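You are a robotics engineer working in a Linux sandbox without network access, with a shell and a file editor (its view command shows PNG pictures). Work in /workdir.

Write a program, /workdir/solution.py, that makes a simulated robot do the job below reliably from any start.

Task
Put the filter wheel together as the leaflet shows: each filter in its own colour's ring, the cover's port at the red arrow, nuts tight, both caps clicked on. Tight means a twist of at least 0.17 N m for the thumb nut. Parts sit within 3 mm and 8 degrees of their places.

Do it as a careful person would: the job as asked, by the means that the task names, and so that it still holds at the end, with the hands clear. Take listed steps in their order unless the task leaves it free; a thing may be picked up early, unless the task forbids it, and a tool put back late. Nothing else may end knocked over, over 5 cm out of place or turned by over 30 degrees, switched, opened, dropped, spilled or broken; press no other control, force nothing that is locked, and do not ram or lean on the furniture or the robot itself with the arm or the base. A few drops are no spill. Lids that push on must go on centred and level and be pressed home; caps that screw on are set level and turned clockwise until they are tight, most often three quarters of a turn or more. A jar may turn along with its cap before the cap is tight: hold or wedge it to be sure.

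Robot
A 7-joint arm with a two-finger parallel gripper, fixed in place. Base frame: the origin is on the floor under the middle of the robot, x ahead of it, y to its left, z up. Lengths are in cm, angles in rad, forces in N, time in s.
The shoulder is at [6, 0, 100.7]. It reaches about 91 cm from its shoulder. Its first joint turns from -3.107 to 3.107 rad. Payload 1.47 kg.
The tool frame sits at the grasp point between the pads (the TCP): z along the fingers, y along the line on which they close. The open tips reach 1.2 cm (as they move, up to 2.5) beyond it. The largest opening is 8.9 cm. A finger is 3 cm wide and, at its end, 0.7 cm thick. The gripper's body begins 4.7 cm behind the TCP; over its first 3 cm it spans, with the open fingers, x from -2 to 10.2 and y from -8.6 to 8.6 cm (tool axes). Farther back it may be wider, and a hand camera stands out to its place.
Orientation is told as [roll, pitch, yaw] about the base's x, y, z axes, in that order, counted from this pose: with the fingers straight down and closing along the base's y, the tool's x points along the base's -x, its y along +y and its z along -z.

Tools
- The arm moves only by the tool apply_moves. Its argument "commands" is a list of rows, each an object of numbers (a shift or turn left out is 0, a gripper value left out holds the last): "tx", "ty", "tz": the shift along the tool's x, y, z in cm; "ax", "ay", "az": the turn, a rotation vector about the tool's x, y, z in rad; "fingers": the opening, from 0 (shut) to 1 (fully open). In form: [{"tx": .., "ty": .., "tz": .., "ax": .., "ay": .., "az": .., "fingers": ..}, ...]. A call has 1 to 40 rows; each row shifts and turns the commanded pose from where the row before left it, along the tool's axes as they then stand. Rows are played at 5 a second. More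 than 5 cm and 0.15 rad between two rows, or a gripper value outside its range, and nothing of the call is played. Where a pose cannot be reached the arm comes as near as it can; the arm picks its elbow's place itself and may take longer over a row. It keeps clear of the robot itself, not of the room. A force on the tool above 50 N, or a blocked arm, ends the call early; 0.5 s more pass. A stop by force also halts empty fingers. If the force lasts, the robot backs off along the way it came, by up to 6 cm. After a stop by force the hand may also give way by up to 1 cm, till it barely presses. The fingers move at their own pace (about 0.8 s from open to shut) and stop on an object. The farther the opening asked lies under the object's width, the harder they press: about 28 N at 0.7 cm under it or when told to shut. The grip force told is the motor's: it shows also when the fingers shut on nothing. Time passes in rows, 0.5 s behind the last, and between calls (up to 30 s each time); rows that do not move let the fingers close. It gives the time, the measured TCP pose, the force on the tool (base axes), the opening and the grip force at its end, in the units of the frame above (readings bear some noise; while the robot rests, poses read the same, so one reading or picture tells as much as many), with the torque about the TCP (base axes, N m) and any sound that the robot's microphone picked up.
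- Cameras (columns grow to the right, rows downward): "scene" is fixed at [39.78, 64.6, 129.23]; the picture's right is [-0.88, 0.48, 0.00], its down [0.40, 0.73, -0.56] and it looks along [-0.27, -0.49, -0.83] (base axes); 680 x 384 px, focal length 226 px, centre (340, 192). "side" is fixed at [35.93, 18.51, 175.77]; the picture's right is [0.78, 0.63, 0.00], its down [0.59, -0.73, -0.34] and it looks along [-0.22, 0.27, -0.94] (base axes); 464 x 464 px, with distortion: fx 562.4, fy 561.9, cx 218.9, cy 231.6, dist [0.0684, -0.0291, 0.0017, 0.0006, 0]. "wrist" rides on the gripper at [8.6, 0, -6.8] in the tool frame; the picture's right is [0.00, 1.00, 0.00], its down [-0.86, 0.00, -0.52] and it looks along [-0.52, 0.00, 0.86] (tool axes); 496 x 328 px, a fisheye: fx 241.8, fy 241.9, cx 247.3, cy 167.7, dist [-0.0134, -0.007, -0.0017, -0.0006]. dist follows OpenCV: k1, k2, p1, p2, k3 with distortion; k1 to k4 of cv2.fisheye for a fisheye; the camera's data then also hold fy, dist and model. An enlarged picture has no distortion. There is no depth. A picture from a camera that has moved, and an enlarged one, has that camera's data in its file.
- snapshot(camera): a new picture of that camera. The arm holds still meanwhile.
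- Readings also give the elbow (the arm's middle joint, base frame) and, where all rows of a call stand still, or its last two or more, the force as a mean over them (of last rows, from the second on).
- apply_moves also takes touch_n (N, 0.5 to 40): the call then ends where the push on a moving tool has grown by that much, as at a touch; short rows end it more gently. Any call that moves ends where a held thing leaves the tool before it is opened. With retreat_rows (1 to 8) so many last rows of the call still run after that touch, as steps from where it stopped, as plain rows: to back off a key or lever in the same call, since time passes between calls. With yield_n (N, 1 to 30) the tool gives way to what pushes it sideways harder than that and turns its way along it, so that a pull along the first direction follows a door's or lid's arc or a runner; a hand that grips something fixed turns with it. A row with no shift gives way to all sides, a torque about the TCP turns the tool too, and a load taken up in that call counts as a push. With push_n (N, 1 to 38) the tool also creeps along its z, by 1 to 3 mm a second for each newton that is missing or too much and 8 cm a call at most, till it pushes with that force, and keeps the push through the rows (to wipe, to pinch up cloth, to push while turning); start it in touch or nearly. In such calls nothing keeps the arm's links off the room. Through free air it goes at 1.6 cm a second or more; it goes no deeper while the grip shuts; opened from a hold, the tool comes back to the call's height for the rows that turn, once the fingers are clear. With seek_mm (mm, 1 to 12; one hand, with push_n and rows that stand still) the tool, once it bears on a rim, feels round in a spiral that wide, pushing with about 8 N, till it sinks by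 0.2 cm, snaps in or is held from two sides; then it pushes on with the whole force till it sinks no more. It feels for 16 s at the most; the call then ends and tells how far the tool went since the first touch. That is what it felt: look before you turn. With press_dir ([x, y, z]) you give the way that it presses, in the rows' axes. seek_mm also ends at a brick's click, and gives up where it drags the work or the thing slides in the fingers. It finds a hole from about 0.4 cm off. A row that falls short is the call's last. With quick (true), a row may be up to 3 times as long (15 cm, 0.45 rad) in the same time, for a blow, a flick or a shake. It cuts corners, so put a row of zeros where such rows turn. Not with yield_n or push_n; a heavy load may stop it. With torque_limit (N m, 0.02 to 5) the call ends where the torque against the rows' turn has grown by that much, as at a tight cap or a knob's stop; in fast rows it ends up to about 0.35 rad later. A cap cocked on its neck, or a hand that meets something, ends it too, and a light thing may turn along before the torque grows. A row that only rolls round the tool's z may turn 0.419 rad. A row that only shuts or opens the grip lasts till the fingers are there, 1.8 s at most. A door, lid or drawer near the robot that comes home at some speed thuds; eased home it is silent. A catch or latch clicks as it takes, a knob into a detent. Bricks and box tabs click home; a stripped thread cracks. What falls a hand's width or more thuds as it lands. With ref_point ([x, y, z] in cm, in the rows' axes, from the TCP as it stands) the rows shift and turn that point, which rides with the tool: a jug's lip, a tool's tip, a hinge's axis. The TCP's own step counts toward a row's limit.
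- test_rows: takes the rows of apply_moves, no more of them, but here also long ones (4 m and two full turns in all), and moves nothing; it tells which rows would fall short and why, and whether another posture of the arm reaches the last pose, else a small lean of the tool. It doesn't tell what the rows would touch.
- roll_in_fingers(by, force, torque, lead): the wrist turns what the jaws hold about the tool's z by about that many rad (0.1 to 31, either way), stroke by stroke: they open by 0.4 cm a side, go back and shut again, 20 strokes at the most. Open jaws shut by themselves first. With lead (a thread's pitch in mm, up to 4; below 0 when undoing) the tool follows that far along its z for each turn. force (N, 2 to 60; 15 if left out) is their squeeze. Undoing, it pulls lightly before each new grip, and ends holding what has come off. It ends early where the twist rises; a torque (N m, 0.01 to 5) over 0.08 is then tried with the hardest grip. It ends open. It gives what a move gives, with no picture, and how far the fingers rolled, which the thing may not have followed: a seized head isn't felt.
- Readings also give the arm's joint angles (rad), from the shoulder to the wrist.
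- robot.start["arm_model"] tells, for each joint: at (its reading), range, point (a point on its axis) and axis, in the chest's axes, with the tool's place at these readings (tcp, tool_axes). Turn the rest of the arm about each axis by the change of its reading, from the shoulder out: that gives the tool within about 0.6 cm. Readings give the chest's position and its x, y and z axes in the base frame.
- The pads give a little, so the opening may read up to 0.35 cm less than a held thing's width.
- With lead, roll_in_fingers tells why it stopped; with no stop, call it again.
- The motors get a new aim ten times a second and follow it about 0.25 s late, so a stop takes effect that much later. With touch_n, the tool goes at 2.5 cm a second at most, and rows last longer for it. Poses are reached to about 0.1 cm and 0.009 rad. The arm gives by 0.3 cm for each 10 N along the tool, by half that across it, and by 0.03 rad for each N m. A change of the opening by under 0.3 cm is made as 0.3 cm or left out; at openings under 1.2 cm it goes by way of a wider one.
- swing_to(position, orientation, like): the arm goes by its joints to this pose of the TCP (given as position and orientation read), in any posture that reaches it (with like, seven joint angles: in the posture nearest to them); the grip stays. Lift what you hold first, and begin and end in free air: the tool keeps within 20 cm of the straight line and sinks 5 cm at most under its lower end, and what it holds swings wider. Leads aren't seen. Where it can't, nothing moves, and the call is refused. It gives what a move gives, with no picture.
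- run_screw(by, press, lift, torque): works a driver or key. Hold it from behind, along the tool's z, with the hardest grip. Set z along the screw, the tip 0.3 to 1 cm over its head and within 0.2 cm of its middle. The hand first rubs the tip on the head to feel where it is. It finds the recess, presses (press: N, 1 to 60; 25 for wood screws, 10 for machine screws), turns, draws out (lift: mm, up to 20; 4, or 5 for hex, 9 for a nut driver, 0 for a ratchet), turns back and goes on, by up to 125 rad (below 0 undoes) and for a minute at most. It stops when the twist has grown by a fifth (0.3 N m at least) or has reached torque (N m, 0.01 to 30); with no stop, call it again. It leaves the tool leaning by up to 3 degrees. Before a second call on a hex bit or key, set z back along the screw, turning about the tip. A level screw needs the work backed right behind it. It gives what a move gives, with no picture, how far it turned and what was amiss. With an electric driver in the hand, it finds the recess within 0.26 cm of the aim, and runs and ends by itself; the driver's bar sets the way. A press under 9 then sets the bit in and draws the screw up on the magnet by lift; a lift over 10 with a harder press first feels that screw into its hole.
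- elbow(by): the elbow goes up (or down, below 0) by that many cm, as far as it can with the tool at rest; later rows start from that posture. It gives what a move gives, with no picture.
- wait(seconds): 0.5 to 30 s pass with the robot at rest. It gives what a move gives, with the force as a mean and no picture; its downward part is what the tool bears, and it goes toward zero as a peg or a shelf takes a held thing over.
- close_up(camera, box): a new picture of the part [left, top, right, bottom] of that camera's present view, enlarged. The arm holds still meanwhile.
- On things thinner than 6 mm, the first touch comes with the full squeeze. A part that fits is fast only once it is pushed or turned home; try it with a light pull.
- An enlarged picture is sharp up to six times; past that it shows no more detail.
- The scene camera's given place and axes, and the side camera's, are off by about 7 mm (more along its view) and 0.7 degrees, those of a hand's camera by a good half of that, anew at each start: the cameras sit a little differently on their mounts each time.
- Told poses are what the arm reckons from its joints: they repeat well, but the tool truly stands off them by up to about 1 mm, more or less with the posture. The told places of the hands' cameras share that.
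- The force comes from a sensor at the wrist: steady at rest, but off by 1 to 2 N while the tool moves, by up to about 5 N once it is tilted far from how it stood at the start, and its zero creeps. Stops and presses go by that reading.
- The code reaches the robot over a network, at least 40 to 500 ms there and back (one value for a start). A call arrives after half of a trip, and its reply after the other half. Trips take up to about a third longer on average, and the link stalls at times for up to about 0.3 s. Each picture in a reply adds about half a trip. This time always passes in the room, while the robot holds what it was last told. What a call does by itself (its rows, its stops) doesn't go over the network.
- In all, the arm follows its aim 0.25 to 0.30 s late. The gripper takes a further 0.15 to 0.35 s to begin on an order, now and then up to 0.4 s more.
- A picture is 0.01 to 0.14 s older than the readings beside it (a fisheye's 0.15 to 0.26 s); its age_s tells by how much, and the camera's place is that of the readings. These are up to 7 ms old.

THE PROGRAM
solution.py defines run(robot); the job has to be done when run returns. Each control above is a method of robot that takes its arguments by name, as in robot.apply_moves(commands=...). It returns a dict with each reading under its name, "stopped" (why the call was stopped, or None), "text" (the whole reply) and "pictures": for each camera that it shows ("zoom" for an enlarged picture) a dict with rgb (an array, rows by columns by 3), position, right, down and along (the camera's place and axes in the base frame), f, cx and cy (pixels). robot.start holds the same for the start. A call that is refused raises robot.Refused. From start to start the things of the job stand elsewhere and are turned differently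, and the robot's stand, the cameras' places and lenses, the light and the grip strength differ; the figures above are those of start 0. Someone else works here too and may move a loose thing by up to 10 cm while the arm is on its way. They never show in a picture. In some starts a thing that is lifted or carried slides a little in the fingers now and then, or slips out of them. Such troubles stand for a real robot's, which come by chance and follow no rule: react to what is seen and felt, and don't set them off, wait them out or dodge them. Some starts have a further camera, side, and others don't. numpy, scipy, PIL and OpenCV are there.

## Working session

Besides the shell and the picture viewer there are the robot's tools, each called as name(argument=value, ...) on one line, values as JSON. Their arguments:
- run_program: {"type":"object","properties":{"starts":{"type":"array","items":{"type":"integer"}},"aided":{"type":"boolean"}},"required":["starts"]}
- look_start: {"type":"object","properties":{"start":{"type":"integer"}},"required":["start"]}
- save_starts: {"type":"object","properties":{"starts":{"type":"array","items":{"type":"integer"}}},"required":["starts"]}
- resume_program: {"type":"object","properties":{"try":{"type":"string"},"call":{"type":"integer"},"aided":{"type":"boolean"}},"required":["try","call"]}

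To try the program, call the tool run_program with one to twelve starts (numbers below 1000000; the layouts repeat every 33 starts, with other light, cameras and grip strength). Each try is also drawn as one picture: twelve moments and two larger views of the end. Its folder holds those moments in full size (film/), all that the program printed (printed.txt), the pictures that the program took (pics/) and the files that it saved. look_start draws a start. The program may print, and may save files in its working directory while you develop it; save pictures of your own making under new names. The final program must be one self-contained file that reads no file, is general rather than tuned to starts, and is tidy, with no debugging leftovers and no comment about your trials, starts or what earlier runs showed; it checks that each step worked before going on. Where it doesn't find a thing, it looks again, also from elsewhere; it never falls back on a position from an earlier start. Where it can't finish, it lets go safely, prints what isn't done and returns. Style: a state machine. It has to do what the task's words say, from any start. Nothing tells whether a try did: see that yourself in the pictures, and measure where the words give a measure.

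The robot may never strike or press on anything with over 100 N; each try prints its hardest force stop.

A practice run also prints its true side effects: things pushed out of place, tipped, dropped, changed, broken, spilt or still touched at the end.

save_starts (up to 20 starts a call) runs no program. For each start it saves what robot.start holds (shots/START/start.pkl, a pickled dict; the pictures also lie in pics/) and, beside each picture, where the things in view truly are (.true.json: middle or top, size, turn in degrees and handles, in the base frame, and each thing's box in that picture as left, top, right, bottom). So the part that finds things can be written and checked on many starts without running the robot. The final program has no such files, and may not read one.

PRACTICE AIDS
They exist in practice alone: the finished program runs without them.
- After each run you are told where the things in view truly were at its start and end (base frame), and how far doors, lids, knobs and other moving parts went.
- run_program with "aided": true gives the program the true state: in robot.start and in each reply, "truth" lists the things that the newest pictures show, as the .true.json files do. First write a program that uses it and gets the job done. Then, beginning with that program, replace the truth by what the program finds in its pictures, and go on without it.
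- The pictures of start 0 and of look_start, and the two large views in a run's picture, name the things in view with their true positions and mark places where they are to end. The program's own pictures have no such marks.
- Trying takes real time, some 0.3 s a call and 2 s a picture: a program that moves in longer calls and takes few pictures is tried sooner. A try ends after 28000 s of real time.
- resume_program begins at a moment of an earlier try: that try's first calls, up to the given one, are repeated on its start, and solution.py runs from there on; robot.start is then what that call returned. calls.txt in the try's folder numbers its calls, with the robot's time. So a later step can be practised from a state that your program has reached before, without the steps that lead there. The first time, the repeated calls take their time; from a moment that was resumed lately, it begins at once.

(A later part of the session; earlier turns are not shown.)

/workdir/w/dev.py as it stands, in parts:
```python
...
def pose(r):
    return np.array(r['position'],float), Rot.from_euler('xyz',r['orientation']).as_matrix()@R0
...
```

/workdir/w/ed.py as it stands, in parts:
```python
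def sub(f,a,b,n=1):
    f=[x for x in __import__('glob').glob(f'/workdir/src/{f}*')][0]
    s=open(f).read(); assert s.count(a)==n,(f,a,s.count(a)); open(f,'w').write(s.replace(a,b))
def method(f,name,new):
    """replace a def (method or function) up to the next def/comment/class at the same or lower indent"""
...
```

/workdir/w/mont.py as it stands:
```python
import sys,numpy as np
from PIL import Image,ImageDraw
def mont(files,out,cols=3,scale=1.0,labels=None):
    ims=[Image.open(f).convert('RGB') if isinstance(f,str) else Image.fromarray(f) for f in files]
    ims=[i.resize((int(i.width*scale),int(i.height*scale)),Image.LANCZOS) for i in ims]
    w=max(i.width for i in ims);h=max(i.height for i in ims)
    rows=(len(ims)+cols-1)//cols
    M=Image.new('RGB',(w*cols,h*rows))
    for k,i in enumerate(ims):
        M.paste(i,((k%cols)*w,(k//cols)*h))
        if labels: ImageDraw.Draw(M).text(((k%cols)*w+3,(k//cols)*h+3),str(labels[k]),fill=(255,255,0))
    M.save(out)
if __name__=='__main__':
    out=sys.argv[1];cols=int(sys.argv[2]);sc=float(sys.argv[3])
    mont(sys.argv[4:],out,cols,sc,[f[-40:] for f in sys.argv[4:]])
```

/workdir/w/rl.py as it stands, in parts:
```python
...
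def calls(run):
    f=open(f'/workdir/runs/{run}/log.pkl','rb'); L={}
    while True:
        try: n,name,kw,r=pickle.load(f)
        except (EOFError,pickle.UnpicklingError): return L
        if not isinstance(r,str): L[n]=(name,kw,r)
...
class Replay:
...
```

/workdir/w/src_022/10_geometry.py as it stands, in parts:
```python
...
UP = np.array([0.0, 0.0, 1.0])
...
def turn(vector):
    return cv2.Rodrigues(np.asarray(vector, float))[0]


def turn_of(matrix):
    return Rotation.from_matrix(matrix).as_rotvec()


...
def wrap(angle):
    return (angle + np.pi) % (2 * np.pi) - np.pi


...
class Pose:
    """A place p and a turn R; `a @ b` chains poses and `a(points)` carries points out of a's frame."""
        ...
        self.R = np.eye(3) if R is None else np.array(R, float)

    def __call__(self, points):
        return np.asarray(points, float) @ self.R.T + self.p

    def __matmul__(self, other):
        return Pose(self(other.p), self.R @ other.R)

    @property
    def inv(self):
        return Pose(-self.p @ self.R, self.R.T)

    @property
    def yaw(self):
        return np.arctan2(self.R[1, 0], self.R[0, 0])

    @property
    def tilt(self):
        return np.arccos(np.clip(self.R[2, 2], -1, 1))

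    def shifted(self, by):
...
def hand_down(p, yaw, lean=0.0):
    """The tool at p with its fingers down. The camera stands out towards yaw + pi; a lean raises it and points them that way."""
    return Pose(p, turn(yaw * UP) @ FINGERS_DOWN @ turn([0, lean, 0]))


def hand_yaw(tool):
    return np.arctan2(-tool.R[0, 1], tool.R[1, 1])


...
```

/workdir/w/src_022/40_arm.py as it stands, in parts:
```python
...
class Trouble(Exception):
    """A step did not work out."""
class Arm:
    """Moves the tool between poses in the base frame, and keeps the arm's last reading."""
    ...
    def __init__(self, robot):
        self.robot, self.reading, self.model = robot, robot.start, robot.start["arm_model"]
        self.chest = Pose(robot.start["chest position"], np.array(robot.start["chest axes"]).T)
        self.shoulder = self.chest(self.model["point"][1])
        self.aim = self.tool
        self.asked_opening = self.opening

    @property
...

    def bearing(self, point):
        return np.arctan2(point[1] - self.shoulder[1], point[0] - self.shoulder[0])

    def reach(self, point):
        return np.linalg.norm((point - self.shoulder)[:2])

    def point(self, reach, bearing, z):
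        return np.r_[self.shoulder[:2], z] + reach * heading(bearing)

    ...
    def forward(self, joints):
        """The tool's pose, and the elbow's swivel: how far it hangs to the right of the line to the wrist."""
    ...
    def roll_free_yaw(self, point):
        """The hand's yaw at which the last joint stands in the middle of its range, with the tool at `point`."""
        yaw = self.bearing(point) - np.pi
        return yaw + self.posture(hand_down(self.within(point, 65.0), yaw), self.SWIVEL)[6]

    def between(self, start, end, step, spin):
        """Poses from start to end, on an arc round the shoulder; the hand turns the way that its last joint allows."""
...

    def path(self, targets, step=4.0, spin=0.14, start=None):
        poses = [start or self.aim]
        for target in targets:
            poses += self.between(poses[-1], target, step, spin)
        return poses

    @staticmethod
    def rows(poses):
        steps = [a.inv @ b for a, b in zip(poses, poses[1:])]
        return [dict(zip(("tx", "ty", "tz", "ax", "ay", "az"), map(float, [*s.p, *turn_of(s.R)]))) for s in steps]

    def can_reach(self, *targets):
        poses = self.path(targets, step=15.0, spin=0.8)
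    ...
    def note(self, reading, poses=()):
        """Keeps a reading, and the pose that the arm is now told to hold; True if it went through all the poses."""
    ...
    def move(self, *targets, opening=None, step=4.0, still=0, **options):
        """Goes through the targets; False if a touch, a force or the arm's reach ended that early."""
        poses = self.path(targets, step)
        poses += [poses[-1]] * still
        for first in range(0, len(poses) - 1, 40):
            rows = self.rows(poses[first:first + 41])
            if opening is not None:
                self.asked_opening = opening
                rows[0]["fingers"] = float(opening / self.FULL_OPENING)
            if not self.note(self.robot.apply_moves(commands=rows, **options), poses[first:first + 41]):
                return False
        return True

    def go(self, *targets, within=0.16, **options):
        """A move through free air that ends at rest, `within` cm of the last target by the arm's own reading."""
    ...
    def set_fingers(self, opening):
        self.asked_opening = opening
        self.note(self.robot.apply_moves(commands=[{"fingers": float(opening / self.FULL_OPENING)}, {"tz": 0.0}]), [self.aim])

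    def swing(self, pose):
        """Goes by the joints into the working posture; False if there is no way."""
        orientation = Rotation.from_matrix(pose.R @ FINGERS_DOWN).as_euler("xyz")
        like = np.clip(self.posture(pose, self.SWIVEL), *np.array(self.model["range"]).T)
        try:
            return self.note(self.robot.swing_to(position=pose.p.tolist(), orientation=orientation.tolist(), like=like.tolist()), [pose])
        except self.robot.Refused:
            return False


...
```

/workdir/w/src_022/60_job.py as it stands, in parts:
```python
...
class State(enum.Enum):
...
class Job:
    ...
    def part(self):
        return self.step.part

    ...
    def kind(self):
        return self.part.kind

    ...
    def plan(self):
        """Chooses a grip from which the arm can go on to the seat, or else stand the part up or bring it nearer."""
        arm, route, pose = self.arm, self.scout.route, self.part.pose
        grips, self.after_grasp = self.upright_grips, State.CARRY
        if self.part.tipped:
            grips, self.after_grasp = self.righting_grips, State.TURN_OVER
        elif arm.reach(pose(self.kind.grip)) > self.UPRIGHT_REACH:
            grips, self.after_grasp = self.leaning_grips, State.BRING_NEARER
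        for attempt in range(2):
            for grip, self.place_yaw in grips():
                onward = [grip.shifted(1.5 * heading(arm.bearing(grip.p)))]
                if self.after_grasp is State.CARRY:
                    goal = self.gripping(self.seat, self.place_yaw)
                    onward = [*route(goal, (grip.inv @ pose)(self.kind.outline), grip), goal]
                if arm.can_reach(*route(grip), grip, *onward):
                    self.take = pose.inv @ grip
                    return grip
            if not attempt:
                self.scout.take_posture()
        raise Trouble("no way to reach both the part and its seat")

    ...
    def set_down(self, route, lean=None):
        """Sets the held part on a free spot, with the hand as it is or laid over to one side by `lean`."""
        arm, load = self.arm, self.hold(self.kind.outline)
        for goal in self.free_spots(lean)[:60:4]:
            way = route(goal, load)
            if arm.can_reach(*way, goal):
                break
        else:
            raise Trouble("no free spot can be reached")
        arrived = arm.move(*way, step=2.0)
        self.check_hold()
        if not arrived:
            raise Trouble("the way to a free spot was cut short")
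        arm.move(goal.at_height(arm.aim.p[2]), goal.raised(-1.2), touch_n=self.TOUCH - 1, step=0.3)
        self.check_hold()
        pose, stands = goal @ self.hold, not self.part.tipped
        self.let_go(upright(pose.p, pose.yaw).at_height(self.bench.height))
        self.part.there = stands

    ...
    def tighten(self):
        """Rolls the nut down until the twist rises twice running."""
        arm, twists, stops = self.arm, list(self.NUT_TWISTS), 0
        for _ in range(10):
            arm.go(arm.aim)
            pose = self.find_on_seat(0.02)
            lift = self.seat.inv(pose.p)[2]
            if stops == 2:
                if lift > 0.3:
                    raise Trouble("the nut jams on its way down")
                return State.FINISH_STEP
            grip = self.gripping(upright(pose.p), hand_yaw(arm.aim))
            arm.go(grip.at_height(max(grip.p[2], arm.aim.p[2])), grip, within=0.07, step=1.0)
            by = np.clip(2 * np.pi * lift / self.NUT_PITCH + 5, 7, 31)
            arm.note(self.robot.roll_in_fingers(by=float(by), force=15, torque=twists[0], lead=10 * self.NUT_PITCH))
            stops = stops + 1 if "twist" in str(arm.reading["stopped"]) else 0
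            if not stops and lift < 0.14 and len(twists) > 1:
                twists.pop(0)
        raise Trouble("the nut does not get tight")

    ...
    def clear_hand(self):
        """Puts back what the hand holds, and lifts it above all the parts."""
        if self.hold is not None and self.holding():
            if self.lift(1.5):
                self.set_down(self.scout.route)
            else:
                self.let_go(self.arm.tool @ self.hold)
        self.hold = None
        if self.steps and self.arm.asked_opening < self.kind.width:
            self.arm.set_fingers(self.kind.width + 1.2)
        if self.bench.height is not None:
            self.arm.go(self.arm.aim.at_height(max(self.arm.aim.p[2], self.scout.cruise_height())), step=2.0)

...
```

```bash
cd /workdir; cat > w/sw.py <<'EOF'
import sys
exec(open('/workdir/w/rl.py').read())
for run in sys.argv[1:]:
    L=calls(run); R=Replay(run,0); arm=Arm(R)
    out=[]; prev=None
    for n,(name,kw,r) in sorted(L.items()):
        if not isinstance(r,dict) or 'joint angles' not in r: continue
        j=np.array(r['joint angles']); sw=arm.forward(j)[1]
        if name=='roll_in_fingers':
            out.append(f"#{n} reach {arm.reach(np.array(r['position'])):.0f} b {arm.bearing(np.array(r['position'])):.2f} by {kw['by']:.0f} sw {prev[0]:.2f}->{sw:.2f} j7 {prev[1]:.2f}->{j[6]:.2f}")
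        prev=(sw,j[6])
    print(run); print('\n'.join('   '+o for o in out))
EOF
python3 w/sw.py $(ls runs | grep '^022')
```

```text
022_start40
   #282 reach 63 b 1.43 by 31 sw 0.49->0.04 j7 2.23->2.66
   #286 reach 63 b 1.43 by 25 sw 0.04->-0.03 j7 2.66->2.79
   #290 reach 63 b 1.43 by 10 sw -0.04->0.12 j7 2.80->1.49
   #294 reach 63 b 1.43 by 7 sw 0.12->0.12 j7 1.49->1.52
   #332 reach 47 b 1.38 by 31 sw 0.09->0.06 j7 1.80->2.65
   #336 reach 47 b 1.38 by 26 sw 0.07->0.06 j7 2.66->2.65
   #340 reach 47 b 1.38 by 10 sw 0.06->0.08 j7 2.67->1.50
   #345 reach 47 b 1.38 by 9 sw 0.09->0.08 j7 1.50->1.50
022_start42
   #255 reach 50 b 1.51 by 31 sw 0.12->0.08 j7 1.86->2.68
   #259 reach 50 b 1.51 by 26 sw 0.08->0.08 j7 2.69->2.70
   #263 reach 50 b 1.51 by 8 sw 0.08->0.18 j7 2.71->0.30
   #267 reach 50 b 1.51 by 8 sw 0.18->0.22 j7 0.30->-0.17
   #296 reach 67 b 1.55 by 31 sw 0.06->-0.06 j7 2.00->2.80
   #300 reach 67 b 1.55 by 21 sw -0.07->-0.07 j7 2.81->2.81
   #304 reach 67 b 1.55 by 7 sw -0.07->0.24 j7 2.81->0.61
   #308 reach 67 b 1.55 by 7 sw 0.24->0.30 j7 0.61->0.17
022_start70
   #257 reach 50 b 1.48 by 31 sw 0.09->0.07 j7 1.80->2.83
   #261 reach 50 b 1.48 by 23 sw 0.07->0.08 j7 2.82->2.65
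   #268 reach 50 b 1.48 by 7 sw 0.08->0.19 j7 2.66->0.27
   #272 reach 50 b 1.48 by 8 sw 0.19->0.45 j7 0.27->-2.09
   #301 reach 34 b 1.38 by 31 sw -0.46->-0.22 j7 1.16->1.02
   #305 reach 34 b 1.38 by 27 sw -0.23->-0.36 j7 1.02->2.49
   #312 reach 34 b 1.38 by 7 sw -0.36->-0.14 j7 2.48->-0.16
   #317 reach 34 b 1.38 by 7 sw -0.15->-0.14 j7 -0.17->0.85
   #321 reach 34 b 1.39 by 10 sw -0.14->-0.16 j7 0.84->1.11
   #326 reach 34 b 1.38 by 9 sw -0.16->-0.16 j7 1.11->1.16
022_start71

022_start72
   #234 reach 41 b 1.38 by 31 sw 0.06->0.03 j7 1.74->2.59
   #238 reach 41 b 1.38 by 22 sw 0.07->0.05 j7 2.62->2.61
   #242 reach 41 b 1.38 by 8 sw 0.03->0.32 j7 2.58->0.60
   #246 reach 41 b 1.38 by 8 sw 0.32->0.31 j7 0.60->0.61
   #284 reach 57 b 1.49 by 31 sw 0.33->0.07 j7 2.04->2.71
   #288 reach 57 b 1.49 by 22 sw 0.07->0.05 j7 2.73->2.70
   #292 reach 57 b 1.49 by 7 sw 0.04->0.25 j7 2.71->0.42
   #296 reach 57 b 1.49 by 8 sw 0.25->0.11 j7 0.42->1.87
022_start76
   #327 reach 60 b 1.45 by 31 sw 0.37->0.04 j7 2.12->2.62
   #331 reach 61 b 1.45 by 22 sw 0.05->0.26 j7 2.61->0.43
   #335 reach 61 b 1.45 by 7 sw 0.26->0.08 j7 0.44->0.41
   #363 reach 43 b 1.44 by 31 sw 0.03->0.03 j7 1.71->2.57
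   #367 reach 43 b 1.44 by 23 sw 0.03->0.04 j7 2.58->2.62
   #371 reach 43 b 1.44 by 8 sw 0.04->0.04 j7 2.59->1.21
   #375 reach 44 b 1.44 by 10 sw 0.04->0.06 j7 1.21->-0.80
022_start77
   #300 reach 57 b 1.06 by 31 sw 0.35->0.04 j7 2.15->2.60
   #304 reach 57 b 1.06 by 23 sw 0.04->-0.01 j7 2.61->2.73
   #308 reach 57 b 1.06 by 7 sw -0.02->0.07 j7 2.74->1.58
   #313 reach 57 b 1.06 by 7 sw 0.07->0.07 j7 1.58->1.61
   #351 reach 50 b 1.35 by 31 sw 0.11->0.07 j7 1.75->2.75
   #355 reach 50 b 1.35 by 21 sw 0.07->0.06 j7 2.75->2.75
   #359 reach 50 b 1.35 by 7 sw 0.06->0.15 j7 2.76->0.64
   #363 reach 50 b 1.36 by 7 sw 0.15->0.12 j7 0.64->1.31
   #368 reach 50 b 1.35 by 7 sw 0.12->0.10 j7 1.32->1.70
   #372 reach 50 b 1.36 by 7 sw 0.10->0.12 j7 1.70->1.20
022_start78
   #263 reach 66 b 1.26 by 31 sw 0.20->-0.07 j7 1.95->2.68
   #269 reach 66 b 1.26 by 25 sw -0.07->-0.12 j7 2.68->2.84
   #273 reach 66 b 1.26 by 10 sw -0.12->0.07 j7 2.85->1.44
   #277 reach 66 b 1.26 by 7 sw 0.07->-0.00 j7 1.45->1.97
   #315 reach 50 b 1.18 by 31 sw 0.08->0.05 j7 1.85->2.72
   #320 reach 50 b 1.19 by 25 sw 0.05->0.05 j7 2.71->2.72
   #324 reach 50 b 1.19 by 8 sw 0.05->0.08 j7 2.71->1.86
   #328 reach 50 b 1.19 by 8 sw 0.08->0.06 j7 1.86->2.36
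022_start81
   #264 reach 45 b 1.29 by 31 sw 0.09->0.06 j7 1.86->2.69
   #268 reach 45 b 1.29 by 24 sw 0.06->0.05 j7 2.69->2.68
   #272 reach 45 b 1.30 by 7 sw 0.05->0.07 j7 2.70->0.49
   #276 reach 45 b 1.30 by 7 sw 0.07->0.07 j7 0.49->0.55
   #305 reach 59 b 1.47 by 31 sw 0.01->-0.01 j7 1.76->2.80
   #309 reach 60 b 1.47 by 23 sw -0.01->0.00 j7 2.80->2.82
   #313 reach 60 b 1.47 by 10 sw 0.00->0.29 j7 2.83->0.17
   #318 reach 60 b 1.47 by 8 sw 0.29->0.27 j7 0.16->0.34
   #322 reach 60 b 1.47 by 8 sw 0.27->0.26 j7 0.34->0.38
022_start82
   #245 reach 46 b 1.41 by 31 sw 0.13->0.07 j7 1.80->2.63
   #249 reach 46 b 1.41 by 22 sw 0.07->0.06 j7 2.63->2.64
   #253 reach 46 b 1.41 by 7 sw 0.06->0.08 j7 2.61->1.49
   #257 reach 46 b 1.41 by 7 sw 0.08->0.08 j7 1.50->1.54
   #283 reach 63 b 1.43 by 31 sw 0.11->-0.02 j7 1.93->2.73
   #287 reach 63 b 1.43 by 23 sw -0.02->-0.05 j7 2.72->2.88
   #294 reach 63 b 1.43 by 8 sw -0.05->0.13 j7 2.88->1.43
   #299 reach 63 b 1.42 by 9 sw 0.13->0.07 j7 1.42->1.87
022_start88

022_start90
   #276 reach 49 b 1.09 by 31 sw 0.18->0.06 j7 1.81->2.59
   #280 reach 49 b 1.09 by 20 sw 0.07->0.05 j7 2.58->2.75
   #284 reach 49 b 1.09 by 7 sw 0.05->0.11 j7 2.75->0.67
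   #288 reach 49 b 1.09 by 7 sw 0.11->0.09 j7 0.68->1.04
   #292 reach 49 b 1.09 by 7 sw 0.09->0.13 j7 1.04->0.09
   #333 reach 35 b 0.88 by 31 sw -0.86->-0.15 j7 0.90->1.09
   #337 reach 35 b 0.88 by 23 sw -0.15->-0.30 j7 1.09->3.06
   #341 reach 35 b 0.88 by 7 sw -0.30->-0.88 j7 3.06->3.06
   #345 reach 34 b 0.88 by 7 sw -0.88->-0.91 j7 3.06->3.04
```

```bash
cd /workdir; python3 - <<'EOF'
exec(open('/workdir/w/rl.py').read())
for run,a,b in (('022_start90',306,349),('022_start70',280,330)):
    L=calls(run); R=Replay(run,0); arm=Arm(R)
    print(np.array(arm.model['range']).T)
    for n in range(a,b):
        name,kw,r=L[n]
        if name in('snapshot','close_up','test_rows'): continue
        j=np.array(r['joint angles']); sw=arm.forward(j)[1]
        arm.reading=r
        print(n,name[:8],len(kw.get('commands',[])),'p',r['position'],'yaw %.2f'%hand_yaw(arm.tool),'j',j,'sw %.2f'%sw,'elbow',r['elbow'], (r['stopped'] or '')[:50])
print(L[301][2]['text'])
L=calls('022_start90'); print(L[345][2]['text']); print(L[341][2]['text'])
EOF
```

```text
[[-3.05 -2.02 -3.05 -0.05 -3.05 -1.66 -3.05]
 [ 3.05  2.06  3.05  3.16  3.05  3.11  3.05]]
306 apply_mo 12 p [50.57, 48.93, 76.95] yaw -2.27 j [ 0.58  0.74  0.26  1.74 -0.39  0.35  0.21] sw 0.18 elbow [24.9, 14.01, 119.01] stopped in row 11: the force on the tool changed b
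307 apply_mo 2 p [50.56, 48.93, 76.95] yaw -2.27 j [ 0.58  0.74  0.26  1.74 -0.39  0.35  0.21] sw 0.18 elbow [24.9, 14.01, 119.01] 
309 apply_mo 21 p [50.47, 48.81, 89.26] yaw -0.70 j [ 0.46  0.83  0.63  1.17 -0.47  1.28 -1.38] sw 0.46 elbow [26.69, 13.61, 117.28] 
311 apply_mo 28 p [50.53, 48.91, 77.5] yaw -0.70 j [ 0.47  0.97  0.56  1.27 -0.54  1.05 -1.34] sw 0.46 elbow [28.6, 14.6, 113.51] 
313 apply_mo 8 p [50.54, 48.93, 76.87] yaw -0.70 j [ 0.47  0.98  0.56  1.27 -0.54  1.04 -1.34] sw 0.46 elbow [28.69, 14.7, 113.21] 
314 apply_mo 2 p [50.55, 48.93, 76.88] yaw -0.70 j [ 0.47  0.98  0.56  1.27 -0.54  1.04 -1.34] sw 0.46 elbow [28.69, 14.7, 113.21] 
315 apply_mo 4 p [50.52, 48.89, 77.86] yaw -0.70 j [ 0.47  0.97  0.57  1.27 -0.53  1.05 -1.34] sw 0.46 elbow [28.51, 14.49, 113.7] 
316 apply_mo 25 p [27.88, 26.79, 88.76] yaw 0.29 j [-0.01 -0.47  0.87  2.58  0.45  0.93 -2.91] sw -0.39 elbow [-4.21, 4.09, 128.4] 
318 apply_mo 7 p [27.87, 26.79, 87.46] yaw 0.29 j [-0.01 -0.44  0.89  2.6   0.45  0.87 -2.9 ] sw -0.37 elbow [-3.5, 4.19, 128.61] 
320 apply_mo 6 p [27.89, 26.81, 86.51] yaw 0.29 j [-0.04 -0.42  0.93  2.61  0.46  0.84 -2.9 ] sw -0.36 elbow [-2.99, 4.6, 128.7] 
321 apply_mo 4 p [27.89, 26.81, 86.52] yaw 0.29 j [-0.04 -0.42  0.93  2.61  0.46  0.84 -2.9 ] sw -0.36 elbow [-2.99, 4.6, 128.7] 
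322 apply_mo 4 p [27.94, 26.74, 86.52] yaw 0.29 j [-0.04 -0.42  0.93  2.62  0.46  0.84 -2.91] sw -0.36 elbow [-2.99, 4.6, 128.7] 
323 apply_mo 6 p [27.91, 26.69, 85.86] yaw 0.29 j [-0.04 -0.41  0.94  2.62  0.45  0.81 -2.9 ] sw -0.35 elbow [-2.5, 4.6, 128.8] stopped in row 6: the force on the tool changed by
324 apply_mo 14 p [27.94, 26.78, 85.84] yaw -1.10 j [-0.29 -0.59  1.18  2.59  0.69  0.93 -1.69] sw -0.58 elbow [-6.69, 8.91, 126.1] 
325 apply_mo 14 p [28.05, 26.73, 85.83] yaw -2.48 j [-0.45 -0.85  1.28  2.56  0.93  1.13 -0.49] sw -0.87 elbow [-10.7, 13.79, 121.1] 
326 apply_mo 14 p [28.02, 26.66, 85.79] yaw 2.42 j [-0.44 -0.85  1.28  2.57  0.93  1.12  0.9 ] sw -0.86 elbow [-10.8, 13.52, 121.19] 
327 apply_mo 1 p [28.02, 26.66, 85.79] yaw 2.42 j [-0.44 -0.85  1.28  2.57  0.93  1.12  0.9 ] sw -0.86 elbow [-10.8, 13.52, 121.19] 
328 apply_mo 13 p [28.02, 26.66, 85.79] yaw 2.42 j [-0.44 -0.85  1.28  2.57  0.93  1.11  0.9 ] sw -0.86 elbow [-10.81, 13.5, 121.29] stopped in row 3: the force on the tool changed by
329 apply_mo 2 p [28.02, 26.66, 85.79] yaw 2.42 j [-0.44 -0.85  1.28  2.57  0.93  1.11  0.9 ] sw -0.86 elbow [-10.81, 13.5, 121.29] 
330 apply_mo 4 p [28.02, 26.66, 85.79] yaw 2.42 j [-0.44 -0.85  1.28  2.57  0.93  1.11  0.9 ] sw -0.86 elbow [-10.81, 13.5, 121.29] 
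332 apply_mo 5 p [28.02, 26.66, 85.79] yaw 2.42 j [-0.44 -0.85  1.28  2.57  0.93  1.11  0.9 ] sw -0.86 elbow [-10.81, 13.5, 121.29] 
333 roll_in_ 0 p [27.95, 26.7, 85.66] yaw 2.77 j [ 0.33 -0.28  0.56  2.63  0.22  0.76  1.09] sw -0.15 elbow [1.61, 1.41, 130.11] 
334 apply_mo 4 p [27.95, 26.7, 85.66] yaw 2.77 j [ 0.33 -0.28  0.56  2.63  0.22  0.76  1.09] sw -0.15 elbow [1.61, 1.41, 130.11] 
336 apply_mo 5 p [28.04, 26.71, 85.57] yaw 2.76 j [ 0.33 -0.28  0.56  2.64  0.22  0.75  1.09] sw -0.15 elbow [1.61, 1.41, 130.11] 
337 roll_in_ 0 p [27.97, 26.74, 85.39] yaw 0.66 j [-0.01 -0.36  0.91  2.62  0.4   0.79  3.06] sw -0.30 elbow [-1.3, 4.19, 129.2] 
338 apply_mo 4 p [27.97, 26.74, 85.39] yaw 0.66 j [-0.01 -0.36  0.91  2.62  0.4   0.79  3.06] sw -0.30 elbow [-1.3, 4.19, 129.2] 
340 apply_mo 5 p [27.97, 26.73, 85.27] yaw 0.66 j [-0.01 -0.36  0.92  2.63  0.4   0.78  3.06] sw -0.30 elbow [-1.18, 4.32, 129.29] 
341 roll_in_ 0 p [28.04, 26.74, 85.18] yaw 0.24 j [-0.47 -0.87  1.31  2.56  0.95  1.12  3.06] sw -0.88 elbow [-10.79, 14.19, 120.71] 
342 apply_mo 4 p [28.04, 26.73, 85.18] yaw 0.24 j [-0.47 -0.87  1.31  2.56  0.95  1.12  3.06] sw -0.88 elbow [-10.79, 14.19, 120.71] 
344 apply_mo 5 p [27.92, 26.67, 85.27] yaw 0.24 j [-0.46 -0.87  1.3   2.57  0.95  1.13  3.06] sw -0.88 elbow [-10.99, 14.08, 120.69] 
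345 roll_in_ 0 p [27.85, 26.66, 85.27] yaw 0.24 j [-0.48 -0.9   1.3   2.56  0.98  1.16  3.04] sw -0.91 elbow [-11.2, 14.61, 120.1] the arm was blocked (forearm on the robot's body);
346 apply_mo 4 p [27.85, 26.66, 85.27] yaw 0.24 j [-0.48 -0.9   1.3   2.56  0.98  1.16  3.04] sw -0.91 elbow [-11.2, 14.61, 120.1] 
348 apply_mo 5 p [27.85, 26.66, 85.27] yaw 0.24 j [-0.48 -0.9   1.3   2.56  0.98  1.16  3.04] sw -0.91 elbow [-11.2, 14.61, 120.1] stopped in row 1: the arm was blocked (forearm on 
[[-3.05 -2.02 -3.05 -0.05 -3.05 -1.66 -3.05]
 [ 3.05  2.06  3.05  3.16  3.05  3.11  3.05]]
280 apply_mo 8 p [44.75, 51.86, 76.74] yaw -0.52 j [ 0.55  0.93  0.55  1.37 -0.53  0.99 -1.41] sw 0.44 elbow [27.01, 15.91, 114.6] 
281 apply_mo 2 p [44.76, 51.86, 76.75] yaw -0.52 j [ 0.55  0.93  0.55  1.37 -0.53  0.99 -1.41] sw 0.44 elbow [26.91, 15.89, 114.6] 
282 apply_mo 4 p [44.73, 51.87, 77.73] yaw -0.52 j [ 0.54  0.92  0.56  1.37 -0.52  1.01 -1.42] sw 0.44 elbow [26.79, 15.81, 115.0] 
283 apply_mo 30 p [12.31, 33.23, 88.53] yaw 0.80 j [ 0.48 -0.51  0.88  2.61  0.5   0.94 -2.95] sw -0.43 elbow [-5.99, -1.7, 127.89] 
285 apply_mo 7 p [12.28, 33.21, 87.25] yaw 0.80 j [ 0.54 -0.45  0.85  2.63  0.45  0.87 -2.9 ] sw -0.37 elbow [-4.42, -1.61, 128.5] 
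287 apply_mo 6 p [12.29, 33.24, 86.31] yaw 0.80 j [ 0.53 -0.43  0.87  2.64  0.44  0.83 -2.9 ] sw -0.35 elbow [-3.8, -1.09, 128.8] 
288 apply_mo 4 p [12.29, 33.24, 86.32] yaw 0.80 j [ 0.53 -0.43  0.87  2.64  0.44  0.83 -2.9 ] sw -0.35 elbow [-3.9, -1.11, 128.8] 
289 apply_mo 4 p [12.29, 33.24, 86.32] yaw 0.80 j [ 0.53 -0.43  0.87  2.64  0.44  0.83 -2.9 ] sw -0.35 elbow [-3.9, -1.11, 128.8] 
290 apply_mo 4 p [12.2, 33.14, 86.44] yaw 0.80 j [ 0.53 -0.44  0.86  2.65  0.45  0.84 -2.9 ] sw -0.35 elbow [-4.0, -1.29, 128.7] 
291 apply_mo 7 p [12.25, 33.17, 85.77] yaw 0.80 j [ 0.53 -0.41  0.88  2.65  0.44  0.81 -2.89] sw -0.33 elbow [-3.48, -0.9, 128.9] stopped in row 6: the force on the tool changed by
292 apply_mo 14 p [12.24, 33.24, 85.75] yaw -0.59 j [ 0.37 -0.5   1.03  2.63  0.56  0.86 -1.6 ] sw -0.45 elbow [-6.4, -0.0, 127.7] 
293 apply_mo 14 p [12.29, 33.25, 85.72] yaw -1.98 j [ 0.36 -0.5   1.04  2.63  0.57  0.86 -0.22] sw -0.45 elbow [-6.58, 0.09, 127.71] 
294 apply_mo 14 p [12.32, 33.19, 85.69] yaw 2.92 j [ 0.36 -0.5   1.04  2.64  0.58  0.86  1.16] sw -0.46 elbow [-6.58, 0.09, 127.71] 
295 apply_mo 1 p [12.32, 33.19, 85.69] yaw 2.92 j [ 0.36 -0.5   1.04  2.64  0.58  0.86  1.16] sw -0.46 elbow [-6.58, 0.09, 127.71] 
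296 apply_mo 13 p [12.32, 33.19, 85.69] yaw 2.92 j [ 0.36 -0.5   1.04  2.64  0.58  0.86  1.16] sw -0.46 elbow [-6.58, 0.09, 127.71] stopped in row 3: the force on the tool changed by
297 apply_mo 2 p [12.32, 33.19, 85.69] yaw 2.92 j [ 0.36 -0.5   1.04  2.64  0.58  0.86  1.16] sw -0.46 elbow [-6.58, 0.09, 127.71] 
298 apply_mo 4 p [12.32, 33.19, 85.69] yaw 2.92 j [ 0.36 -0.5   1.04  2.64  0.58  0.86  1.16] sw -0.46 elbow [-6.58, 0.09, 127.71] 
300 apply_mo 5 p [12.33, 33.21, 85.82] yaw 2.92 j [ 0.36 -0.51  1.04  2.63  0.58  0.87  1.16] sw -0.46 elbow [-6.7, 0.01, 127.61] 
301 roll_in_ 0 p [12.28, 33.24, 85.64] yaw -3.02 j [ 0.69 -0.33  0.7   2.65  0.3   0.79  1.02] sw -0.22 elbow [-0.6, -0.98, 129.71] 
302 apply_mo 4 p [12.28, 33.24, 85.64] yaw -3.02 j [ 0.69 -0.33  0.7   2.65  0.3   0.79  1.02] sw -0.22 elbow [-0.6, -0.98, 129.71] 
304 apply_mo 5 p [12.34, 33.24, 85.48] yaw -3.02 j [ 0.7  -0.34  0.7   2.66  0.31  0.76  1.02] sw -0.23 elbow [-0.8, -1.2, 129.68] 
305 roll_in_ 0 p [12.25, 33.14, 85.2] yaw 1.68 j [ 0.46 -0.43  0.95  2.65  0.47  0.8   2.49] sw -0.36 elbow [-4.3, -0.31, 128.6] 
306 apply_mo 4 p [12.25, 33.14, 85.2] yaw 1.68 j [ 0.46 -0.43  0.95  2.65  0.47  0.8   2.49] sw -0.36 elbow [-4.3, -0.31, 128.6] 
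308 apply_mo 5 p [12.19, 33.24, 85.21] yaw 1.69 j [ 0.47 -0.42  0.94  2.65  0.48  0.8   2.48] sw -0.36 elbow [-4.1, -0.31, 128.71] 
309 apply_mo 4 p [12.33, 33.14, 85.2] yaw 1.69 j [ 0.47 -0.42  0.94  2.66  0.48  0.8   2.47] sw -0.36 elbow [-4.1, -0.31, 128.71] 
310 apply_mo 4 p [12.33, 33.14, 85.2] yaw 1.69 j [ 0.47 -0.42  0.94  2.66  0.48  0.8   2.47] sw -0.36 elbow [-4.1, -0.31, 128.71] 
311 apply_mo 4 p [12.22, 33.23, 85.23] yaw 1.69 j [ 0.47 -0.42  0.94  2.65  0.48  0.8   2.48] sw -0.36 elbow [-4.1, -0.31, 128.71] 
312 roll_in_ 0 p [12.26, 33.28, 84.91] yaw -1.74 j [ 0.89 -0.27  0.52  2.66  0.2   0.74 -0.16] sw -0.14 elbow [1.81, -0.99, 130.21] the twist at the wrist rose to the torque asked fo
313 apply_mo 4 p [12.26, 33.28, 84.91] yaw -1.74 j [ 0.89 -0.27  0.52  2.66  0.2   0.74 -0.16] sw -0.14 elbow [1.81, -0.99, 130.21] 
315 apply_mo 5 p [12.27, 33.29, 85.22] yaw -1.74 j [ 0.89 -0.29  0.51  2.66  0.21  0.74 -0.17] sw -0.15 elbow [1.61, -1.4, 130.1] 
316 apply_mo 4 p [12.26, 33.17, 85.21] yaw -1.74 j [ 0.89 -0.29  0.51  2.67  0.21  0.74 -0.17] sw -0.15 elbow [1.49, -1.51, 130.12] 
317 roll_in_ 0 p [12.25, 33.17, 84.9] yaw -2.76 j [ 0.91 -0.28  0.49  2.67  0.2   0.73  0.85] sw -0.14 elbow [1.81, -1.3, 130.09] 
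318 apply_mo 4 p [12.25, 33.17, 84.9] yaw -2.76 j [ 0.91 -0.28  0.49  2.67  0.2   0.73  0.85] sw -0.14 elbow [1.81, -1.3, 130.09] 
320 apply_mo 5 p [12.26, 33.17, 85.25] yaw -2.76 j [ 0.91 -0.29  0.49  2.67  0.2   0.74  0.84] sw -0.14 elbow [1.7, -1.52, 130.11] 
321 roll_in_ 0 p [12.23, 33.16, 85.25] yaw -3.04 j [ 0.86 -0.3   0.54  2.67  0.22  0.74  1.11] sw -0.16 elbow [1.19, -1.5, 130.01] the twist at the wrist rose to the torque asked fo
322 apply_mo 4 p [12.23, 33.16, 85.25] yaw -3.04 j [ 0.86 -0.3   0.54  2.67  0.22  0.74  1.11] sw -0.16 elbow [1.19, -1.5, 130.01] 
324 apply_mo 5 p [12.23, 33.16, 85.25] yaw -3.04 j [ 0.86 -0.3   0.54  2.67  0.22  0.74  1.11] sw -0.16 elbow [1.19, -1.5, 130.01] 
325 apply_mo 4 p [12.33, 33.18, 85.26] yaw -3.04 j [ 0.86 -0.29  0.54  2.67  0.22  0.74  1.11] sw -0.16 elbow [1.2, -1.4, 129.99] 
326 roll_in_ 0 p [12.33, 33.17, 85.25] yaw -3.09 j [ 0.84 -0.3   0.55  2.67  0.23  0.74  1.16] sw -0.16 elbow [1.11, -1.39, 129.98] the twist at the wrist rose to the torque asked fo
327 apply_mo 4 p [12.34, 33.17, 85.25] yaw -3.09 j [ 0.84 -0.3   0.55  2.67  0.23  0.74  1.16] sw -0.16 elbow [1.11, -1.39, 129.98] 
time_s: 868.5
position: [12.28, 33.24, 85.64]
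orientation: [0.011, -0.005, -3.018]
wrist_force: [0.7, -0.3, 0.1]
mean force: [0.67, -0.33, 0.08]
torque: [0.05, 0.09, -0.01]
grip_width: 3.57
grasp_force: 0.1
joint angles: [0.693, -0.33, 0.703, 2.648, 0.305, 0.785, 1.025]
elbow: [-0.6, -0.98, 129.71]
chest position: [-0.0, -0.01, 100.69]
chest axes: [[1.0, 0.0, 0.0], [0.0, 1.0, 0.0], [0.0, 0.0, 1.0]]
fingers rolled: 15.359
strokes: 6
time_s: 1172.1
position: [27.85, 26.66, 85.27]
orientation: [0.009, 0.009, 0.236]
wrist_force: [1.1, -0.3, 0.0]
torque: [-0.07, 0.05, 0.04]
grip_width: 2.35
grasp_force: 28.1
joint angles: [-0.476, -0.895, 1.302, 2.564, 0.977, 1.159, 3.042]
elbow: [-11.2, 14.61, 120.1]
the forearm leant on something, up to 92 N
chest position: [-0.0, 0.01, 100.7]
chest axes: [[1.0, 0.0, 0.0], [0.0, 1.0, 0.0], [0.0, 0.0, 1.0]]
hardest press of base, trunk or arm so far: 79 N
stops so far: 1
stopped: the arm was blocked (forearm on the robot's body); the commanded pose is now the measured one
fingers rolled: 0.0
strokes: 2
time_s: 1147.8
position: [28.04, 26.74, 85.18]
orientation: [-0.004, 0.002, 0.242]
wrist_force: [0.3, -0.5, 0.0]
mean force: [0.38, -0.47, 0.11]
torque: [0.07, 0.11, -0.01]
grip_width: 3.55
grasp_force: 0.0
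joint angles: [-0.469, -0.867, 1.309, 2.564, 0.953, 1.124, 3.058]
elbow: [-10.79, 14.19, 120.71]
chest position: [-0.0, 0.01, 100.7]
chest axes: [[1.0, 0.0, 0.0], [0.0, 1.0, 0.0], [0.0, 0.0, 1.0]]
fingers rolled: 5.236
strokes: 8
```

```bash
cd /workdir; cat w/ed.py; python3 - <<'EOF'
exec(open('/workdir/w/ed.py').read())
# ---- arm
sub('40','''        self.aim = self.tool
        self.asked_opening = self.opening
''','''        self.aim = self.tool
''')
sub('40','''    def bearing(self, point):''','''    @property
    def joints(self):
        return np.array(self.reading["joint angles"])

    def bearing(self, point):''')
sub('40','''yaw), self.SWIVEL)[6]''','''yaw), self.SWIVEL / 2)[6]''')
method('40','between','''    def between(self, start, end, twist, step, spin):
        """Poses from start to end on an arc round the shoulder, with the hand turning by `twist` about the vertical."""
        lean = turn_of(turn(-twist * UP) @ end.R @ start.R.T)
        first, last = (np.array([self.reach(pose.p), self.bearing(pose.p), pose.p[2]]) for pose in (start, end))
        length = np.linalg.norm((last - first) * [1, max(first[0], last[0]), 1])
        count = int(max(1, np.ceil(length / step), np.ceil((abs(twist) + np.linalg.norm(lean)) / spin)))
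        return [Pose(self.point(*first + t * (last - first)), turn(t * twist * UP) @ turn(t * lean) @ start.R)
                for t in np.arange(1, count + 1) / count]
''')
method('40','path','''    def path(self, targets, step=4.0, spin=0.14, start=None):
        """Poses through the targets; the hand turns the way round that its last joint allows."""
        poses, last, roll = [], self.tool, self.joints[6]
        for target in [start or self.aim, *targets]:
            twist = wrap(hand_yaw(target) - hand_yaw(last))
            roll += self.bearing(target.p) - self.bearing(last.p) - twist
            if abs(twist) > 0.3:
                twist, roll = twist + roll - wrap(roll), wrap(roll)
            poses += self.between(last, target, twist, step, spin) if poses else [target]
            last = target
        return poses
''')
sub('40','''                self.asked_opening = opening
''','')
sub('40','''        self.asked_opening = opening
''','')
sub('40','''    def swing(self, pose):''','''    def mind_elbow(self):
        """Raises an elbow that has sunk towards the robot's mast."""
        if self.forward(self.joints)[1] < -0.2:
            self.note(self.robot.elbow(by=15.0), [self.aim])

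    def swing(self, pose):''')
# ---- job
sub('60','''        if not arrived:
            raise Trouble("the way to the seat was cut short")
        return State.ALIGN''','''        if not arrived:
            raise Trouble("the way to the seat was cut short")
        self.arm.mind_elbow()
        return State.ALIGN''')
sub('60','''        for _ in range(10):
            arm.go(arm.aim)
''','''        for _ in range(10):
            arm.mind_elbow()
            arm.go(hand_down(arm.aim.p, hand_yaw(arm.aim) + max(0, arm.joints[6] - 1.5)))  # leaves the last joint room to turn on
''')
sub('60','''        if self.steps and self.arm.asked_opening < self.kind.width:
            self.arm.set_fingers(self.kind.width + 1.2)
''','''        if self.steps and (self.arm.opening < self.kind.width or self.arm.reading["grasp_force"] > 5):
            self.arm.set_fingers(min(max(self.arm.opening, self.kind.width) + 1.0, Arm.FULL_OPENING))
        self.arm.mind_elbow()
''')
sub('60','''        raise Trouble("no way to reach both the part and its seat")''','''        self.part.there = False
        raise Trouble("no way to reach both the part and its seat")''')
EOF
grep -n "asked_opening\|between(" src/*.py; cat w/tr.py | head -30; grep -n "any_way" runs/0*/trace.txt | awk '{print $1,$2,$3,$4,$(NF-6),$(NF-5),$(NF-4),$(NF-3),$NF}' | grep "\[2\]" | head -60
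```

```text
def sub(f,a,b,n=1):
    f=[x for x in __import__('glob').glob(f'/workdir/src/{f}*')][0]
    s=open(f).read(); assert s.count(a)==n,(f,a,s.count(a)); open(f,'w').write(s.replace(a,b))
def method(f,name,new):
    """replace a def (method or function) up to the next def/comment/class at the same or lower indent"""
    import re
    f=[x for x in __import__('glob').glob(f'/workdir/src/{f}*')][0]
    L=open(f).read().split('\n'); idx=[i for i,l in enumerate(L) if re.match(rf'\s*def {name}\(',l)]; assert len(idx)==1,(name,idx)
    i=idx[0]; ind=len(L[i])-len(L[i].lstrip()); j=i+1
    while j<len(L) and (not L[j].strip() or len(L[j])-len(L[j].lstrip())>ind): j+=1
    while not L[j-1].strip(): j-=1
    L[i:j]=new.strip('\n').split('\n') if new.strip() else []
    if not new.strip(): del L[i]
    open(f,'w').write('\n'.join(L))
src/40_arm.py:82:    def between(self, start, end, twist, step, spin):
src/40_arm.py:99:            poses += self.between(last, target, twist, step, spin) if poses else [target]
import sys,re
# usage: tr.py run from to [maxlen] [-j]
run,a,b=sys.argv[1],int(sys.argv[2]),int(sys.argv[3]); n=0
for l in open(f'/workdir/runs/{run}/trace.txt'):
    m=re.match(r'  #(\d+)',l)
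    if m: n=int(m.group(1))
    if a<=n<=b:
        l=l.rstrip()
        if '-j' not in sys.argv: l=re.sub(r' j=\[[^\]]*\]','',l)
        if 'genexpr' in l or '  fit_any_way_up' in l or 'test_rows {}  (' in l or ('close_up' in l and '-p' not in sys.argv) or 'calibrate_on_part' in l or ('identify' in l and float(re.search(r's=([\d.]+)',l).group(1))<0.68): continue
        l=re.sub(r'stopped in row (\d+): the force on the tool changed.*',r'TOUCH@\1',l); l=re.sub(r' real .*?\)','',l)
        l=re.sub(r' \(\d+s\)$','',l).replace('apply_moves','mv').replace("'",'').replace(', ',',').replace('  ',' ')
        l=re.sub(r'o=\[-?0.00?\d?,-?0.00?\d?,','o=[',l); l=re.sub(r'\{box:.*?\}','',l)
        print(l[:230])
runs/021_start31/trace.txt:389: any_way[2] filter from 75.07] s=0.93 n=244 mid=[44.47 tilt=0.01
runs/021_start40/trace.txt:455: any_way[2] thumb nut 78.65] s=0.46 n=289 mid=[10.17 tilt=1.57
runs/021_start40/trace.txt:464: any_way[2] thumb nut 78.79] s=0.36 n=277 mid=[12.32 tilt=1.56
runs/021_start40/trace.txt:473: any_way[2] thumb nut 79.26] s=0.42 n=281 mid=[11.45 tilt=1.55
runs/021_start40/trace.txt:482: any_way[2] thumb nut s=0.47 n=292 mid=[11.01 63.88 tilt=1.58
runs/021_start40/trace.txt:498: any_way[2] thumb nut 78.67] s=0.44 n=224 mid=[13.43 tilt=1.61
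runs/021_start40/trace.txt:514: any_way[2] thumb nut s=0.43 n=288 mid=[ 6.45 tilt=1.57
runs/021_start40/trace.txt:532: any_way[2] thumb nut s=0.47 n=329 mid=[ 8.84 tilt=1.66
runs/021_start40/trace.txt:580: any_way[2] thumb nut s=0.11 n=305 mid=[ 7.29 tilt=3.10
runs/021_start40/trace.txt:593: any_way[2] thumb nut 75.08] s=0.31 n=318 mid=[12.77 tilt=1.64
runs/021_start40/trace.txt:630: any_way[2] thumb nut 78.89] s=0.50 n=309 mid=[10.9 tilt=1.58
runs/021_start40/trace.txt:639: any_way[2] thumb nut 78.92] s=0.44 n=287 mid=[10.15 tilt=1.53
runs/021_start40/trace.txt:657: any_way[2] thumb nut 74.97] s=0.64 n=339 mid=[12.76 tilt=1.65
runs/021_start40/trace.txt:666: any_way[2] thumb nut 75.11] s=0.57 n=289 mid=[17.45 tilt=1.55
runs/021_start40/trace.txt:680: any_way[2] thumb nut 74.97] s=0.49 n=182 mid=[10.19 tilt=1.60
runs/021_start40/trace.txt:689: any_way[2] thumb nut s=0.46 n=291 mid=[ 8.03 tilt=1.60
runs/021_start40/trace.txt:698: any_way[2] thumb nut n=331 mid=[ 9.29 66.28 tilt=1.67
runs/021_start40/trace.txt:716: any_way[2] thumb nut 83.64] s=0.35 n=289 mid=[17.45 tilt=2.66
runs/021_start40/trace.txt:745: any_way[2] thumb nut 74.95] s=0.41 n=288 mid=[16.4 tilt=1.57
runs/021_start40/trace.txt:760: any_way[2] thumb nut s=0.20 n=312 mid=[ 7.48 tilt=1.59
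runs/021_start40/trace.txt:776: any_way[2] thumb nut ] s=0.50 n=319 mid=[11.64 tilt=1.64
runs/021_start40/trace.txt:801: any_way[2] thumb nut 78.95] s=0.44 n=283 mid=[11.49 tilt=1.55
runs/021_start40/trace.txt:810: any_way[2] thumb nut 78.83] s=0.49 n=207 mid=[12.97 tilt=1.57
runs/021_start40/trace.txt:819: any_way[2] thumb nut s=0.47 n=257 mid=[12.29 62.02 tilt=1.56
runs/021_start40/trace.txt:828: any_way[2] thumb nut 78.75] s=0.46 n=304 mid=[10.37 tilt=1.58
runs/021_start40/trace.txt:844: any_way[2] thumb nut 74.98] s=0.49 n=289 mid=[14.36 tilt=1.47
runs/021_start40/trace.txt:854: any_way[2] thumb nut 78.82] s=0.38 n=282 mid=[13.13 tilt=1.57
runs/021_start40/trace.txt:870: any_way[2] thumb nut 74.94] s=0.37 n=130 mid=[10.1 tilt=1.54
runs/021_start40/trace.txt:879: any_way[2] thumb nut s=0.53 n=331 mid=[ 9.32 tilt=1.66
runs/021_start40/trace.txt:926: any_way[2] thumb nut 74.98] s=0.45 n=288 mid=[16.44 tilt=1.57
runs/021_start40/trace.txt:942: any_way[2] thumb nut s=0.12 n=259 mid=[ 6.87 tilt=1.60
runs/021_start40/trace.txt:956: any_way[2] thumb nut 75.08] s=0.44 n=314 mid=[12.29 tilt=1.54
runs/021_start40/trace.txt:983: any_way[2] thumb nut ] s=0.46 n=261 mid=[12.77 tilt=1.59
runs/021_start40/trace.txt:994: any_way[2] thumb nut 78.72] s=0.49 n=303 mid=[10.79 tilt=1.58
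runs/021_start40/trace.txt:1003: any_way[2] thumb nut 79.07] s=0.45 n=303 mid=[10.15 tilt=1.55
runs/021_start40/trace.txt:1018: any_way[2] thumb nut 74.97] s=0.57 n=289 mid=[13.8 tilt=1.48
runs/021_start40/trace.txt:1031: any_way[2] thumb nut 75.04] s=0.43 n=346 mid=[16.44 tilt=1.61
runs/021_start40/trace.txt:1043: any_way[2] thumb nut s=0.81 n=229 mid=[ 8.9 tilt=1.77
runs/021_start46/trace.txt:351: any_way[2] filter from 75.15] s=0.94 n=245 mid=[46.82 tilt=0.01
runs/021_start47/trace.txt:332: any_way[2] filter from 74.96] s=0.99 n=244 mid=[36.35 tilt=0.01
runs/021_start54/trace.txt:582: any_way[2] dust cap 75.14] s=0.99 n=142 mid=[31.39 tilt=0.00
runs/021_start62/trace.txt:159: any_way[2] shaft cap 74.78] s=0.98 n=165 mid=[41.06 tilt=0.00
runs/021_start62/trace.txt:273: any_way[2] filter from 75.04] s=0.93 n=244 mid=[41.58 tilt=0.00
runs/021_start62/trace.txt:655: any_way[2] dust cap 74.91] s=0.99 n=138 mid=[39.18 tilt=0.01
runs/022_start40/trace.txt:140: any_way[2] shaft cap 74.83] s=0.98 n=165 mid=[25.1 tilt=0.00
runs/022_start40/trace.txt:232: any_way[2] filter from 74.92] s=0.95 n=244 mid=[37.09 tilt=0.00
runs/022_start42/trace.txt:205: any_way[2] filter from s=0.95 n=244 mid=[29.6 32.89 tilt=0.00
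runs/022_start71/trace.txt:223: any_way[2] filter from 75.02] s=0.95 n=244 mid=[40.86 tilt=0.01
runs/022_start71/trace.txt:239: any_way[2] filter from 80.46] s=0.46 n=213 mid=[25. tilt=0.41
runs/022_start71/trace.txt:248: any_way[2] filter from 75.14] s=0.40 n=265 mid=[15.08 tilt=1.69
runs/022_start71/trace.txt:277: any_way[2] filter from 80.14] s=0.52 n=193 mid=[24.29 tilt=0.01
runs/022_start71/trace.txt:287: any_way[2] filter from s=0.39 n=271 mid=[ 3.34 tilt=1.54
runs/022_start71/trace.txt:307: any_way[2] filter from ] s=0.48 n=188 mid=[12.55 tilt=1.98
runs/022_start71/trace.txt:324: any_way[2] filter from 75.19] s=0.24 n=252 mid=[79.48 tilt=0.81
runs/022_start71/trace.txt:335: any_way[2] filter from 74.91] s=0.70 n=219 mid=[40.76 tilt=0.02
runs/022_start71/trace.txt:358: any_way[2] filter from s=0.42 n=267 mid=[ 9.18 tilt=1.59
runs/022_start71/trace.txt:375: any_way[2] filter from 75.26] s=0.18 n=197 mid=[27.44 tilt=1.58
runs/022_start71/trace.txt:393: any_way[2] filter from s=0.47 n=245 mid=[25. 38.75 tilt=0.79
runs/022_start71/trace.txt:402: any_way[2] filter from ] s=0.59 n=205 mid=[28.43 tilt=1.59
runs/022_start71/trace.txt:411: any_way[2] filter from 80.21] s=0.35 n=236 mid=[15.91 tilt=1.53
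```

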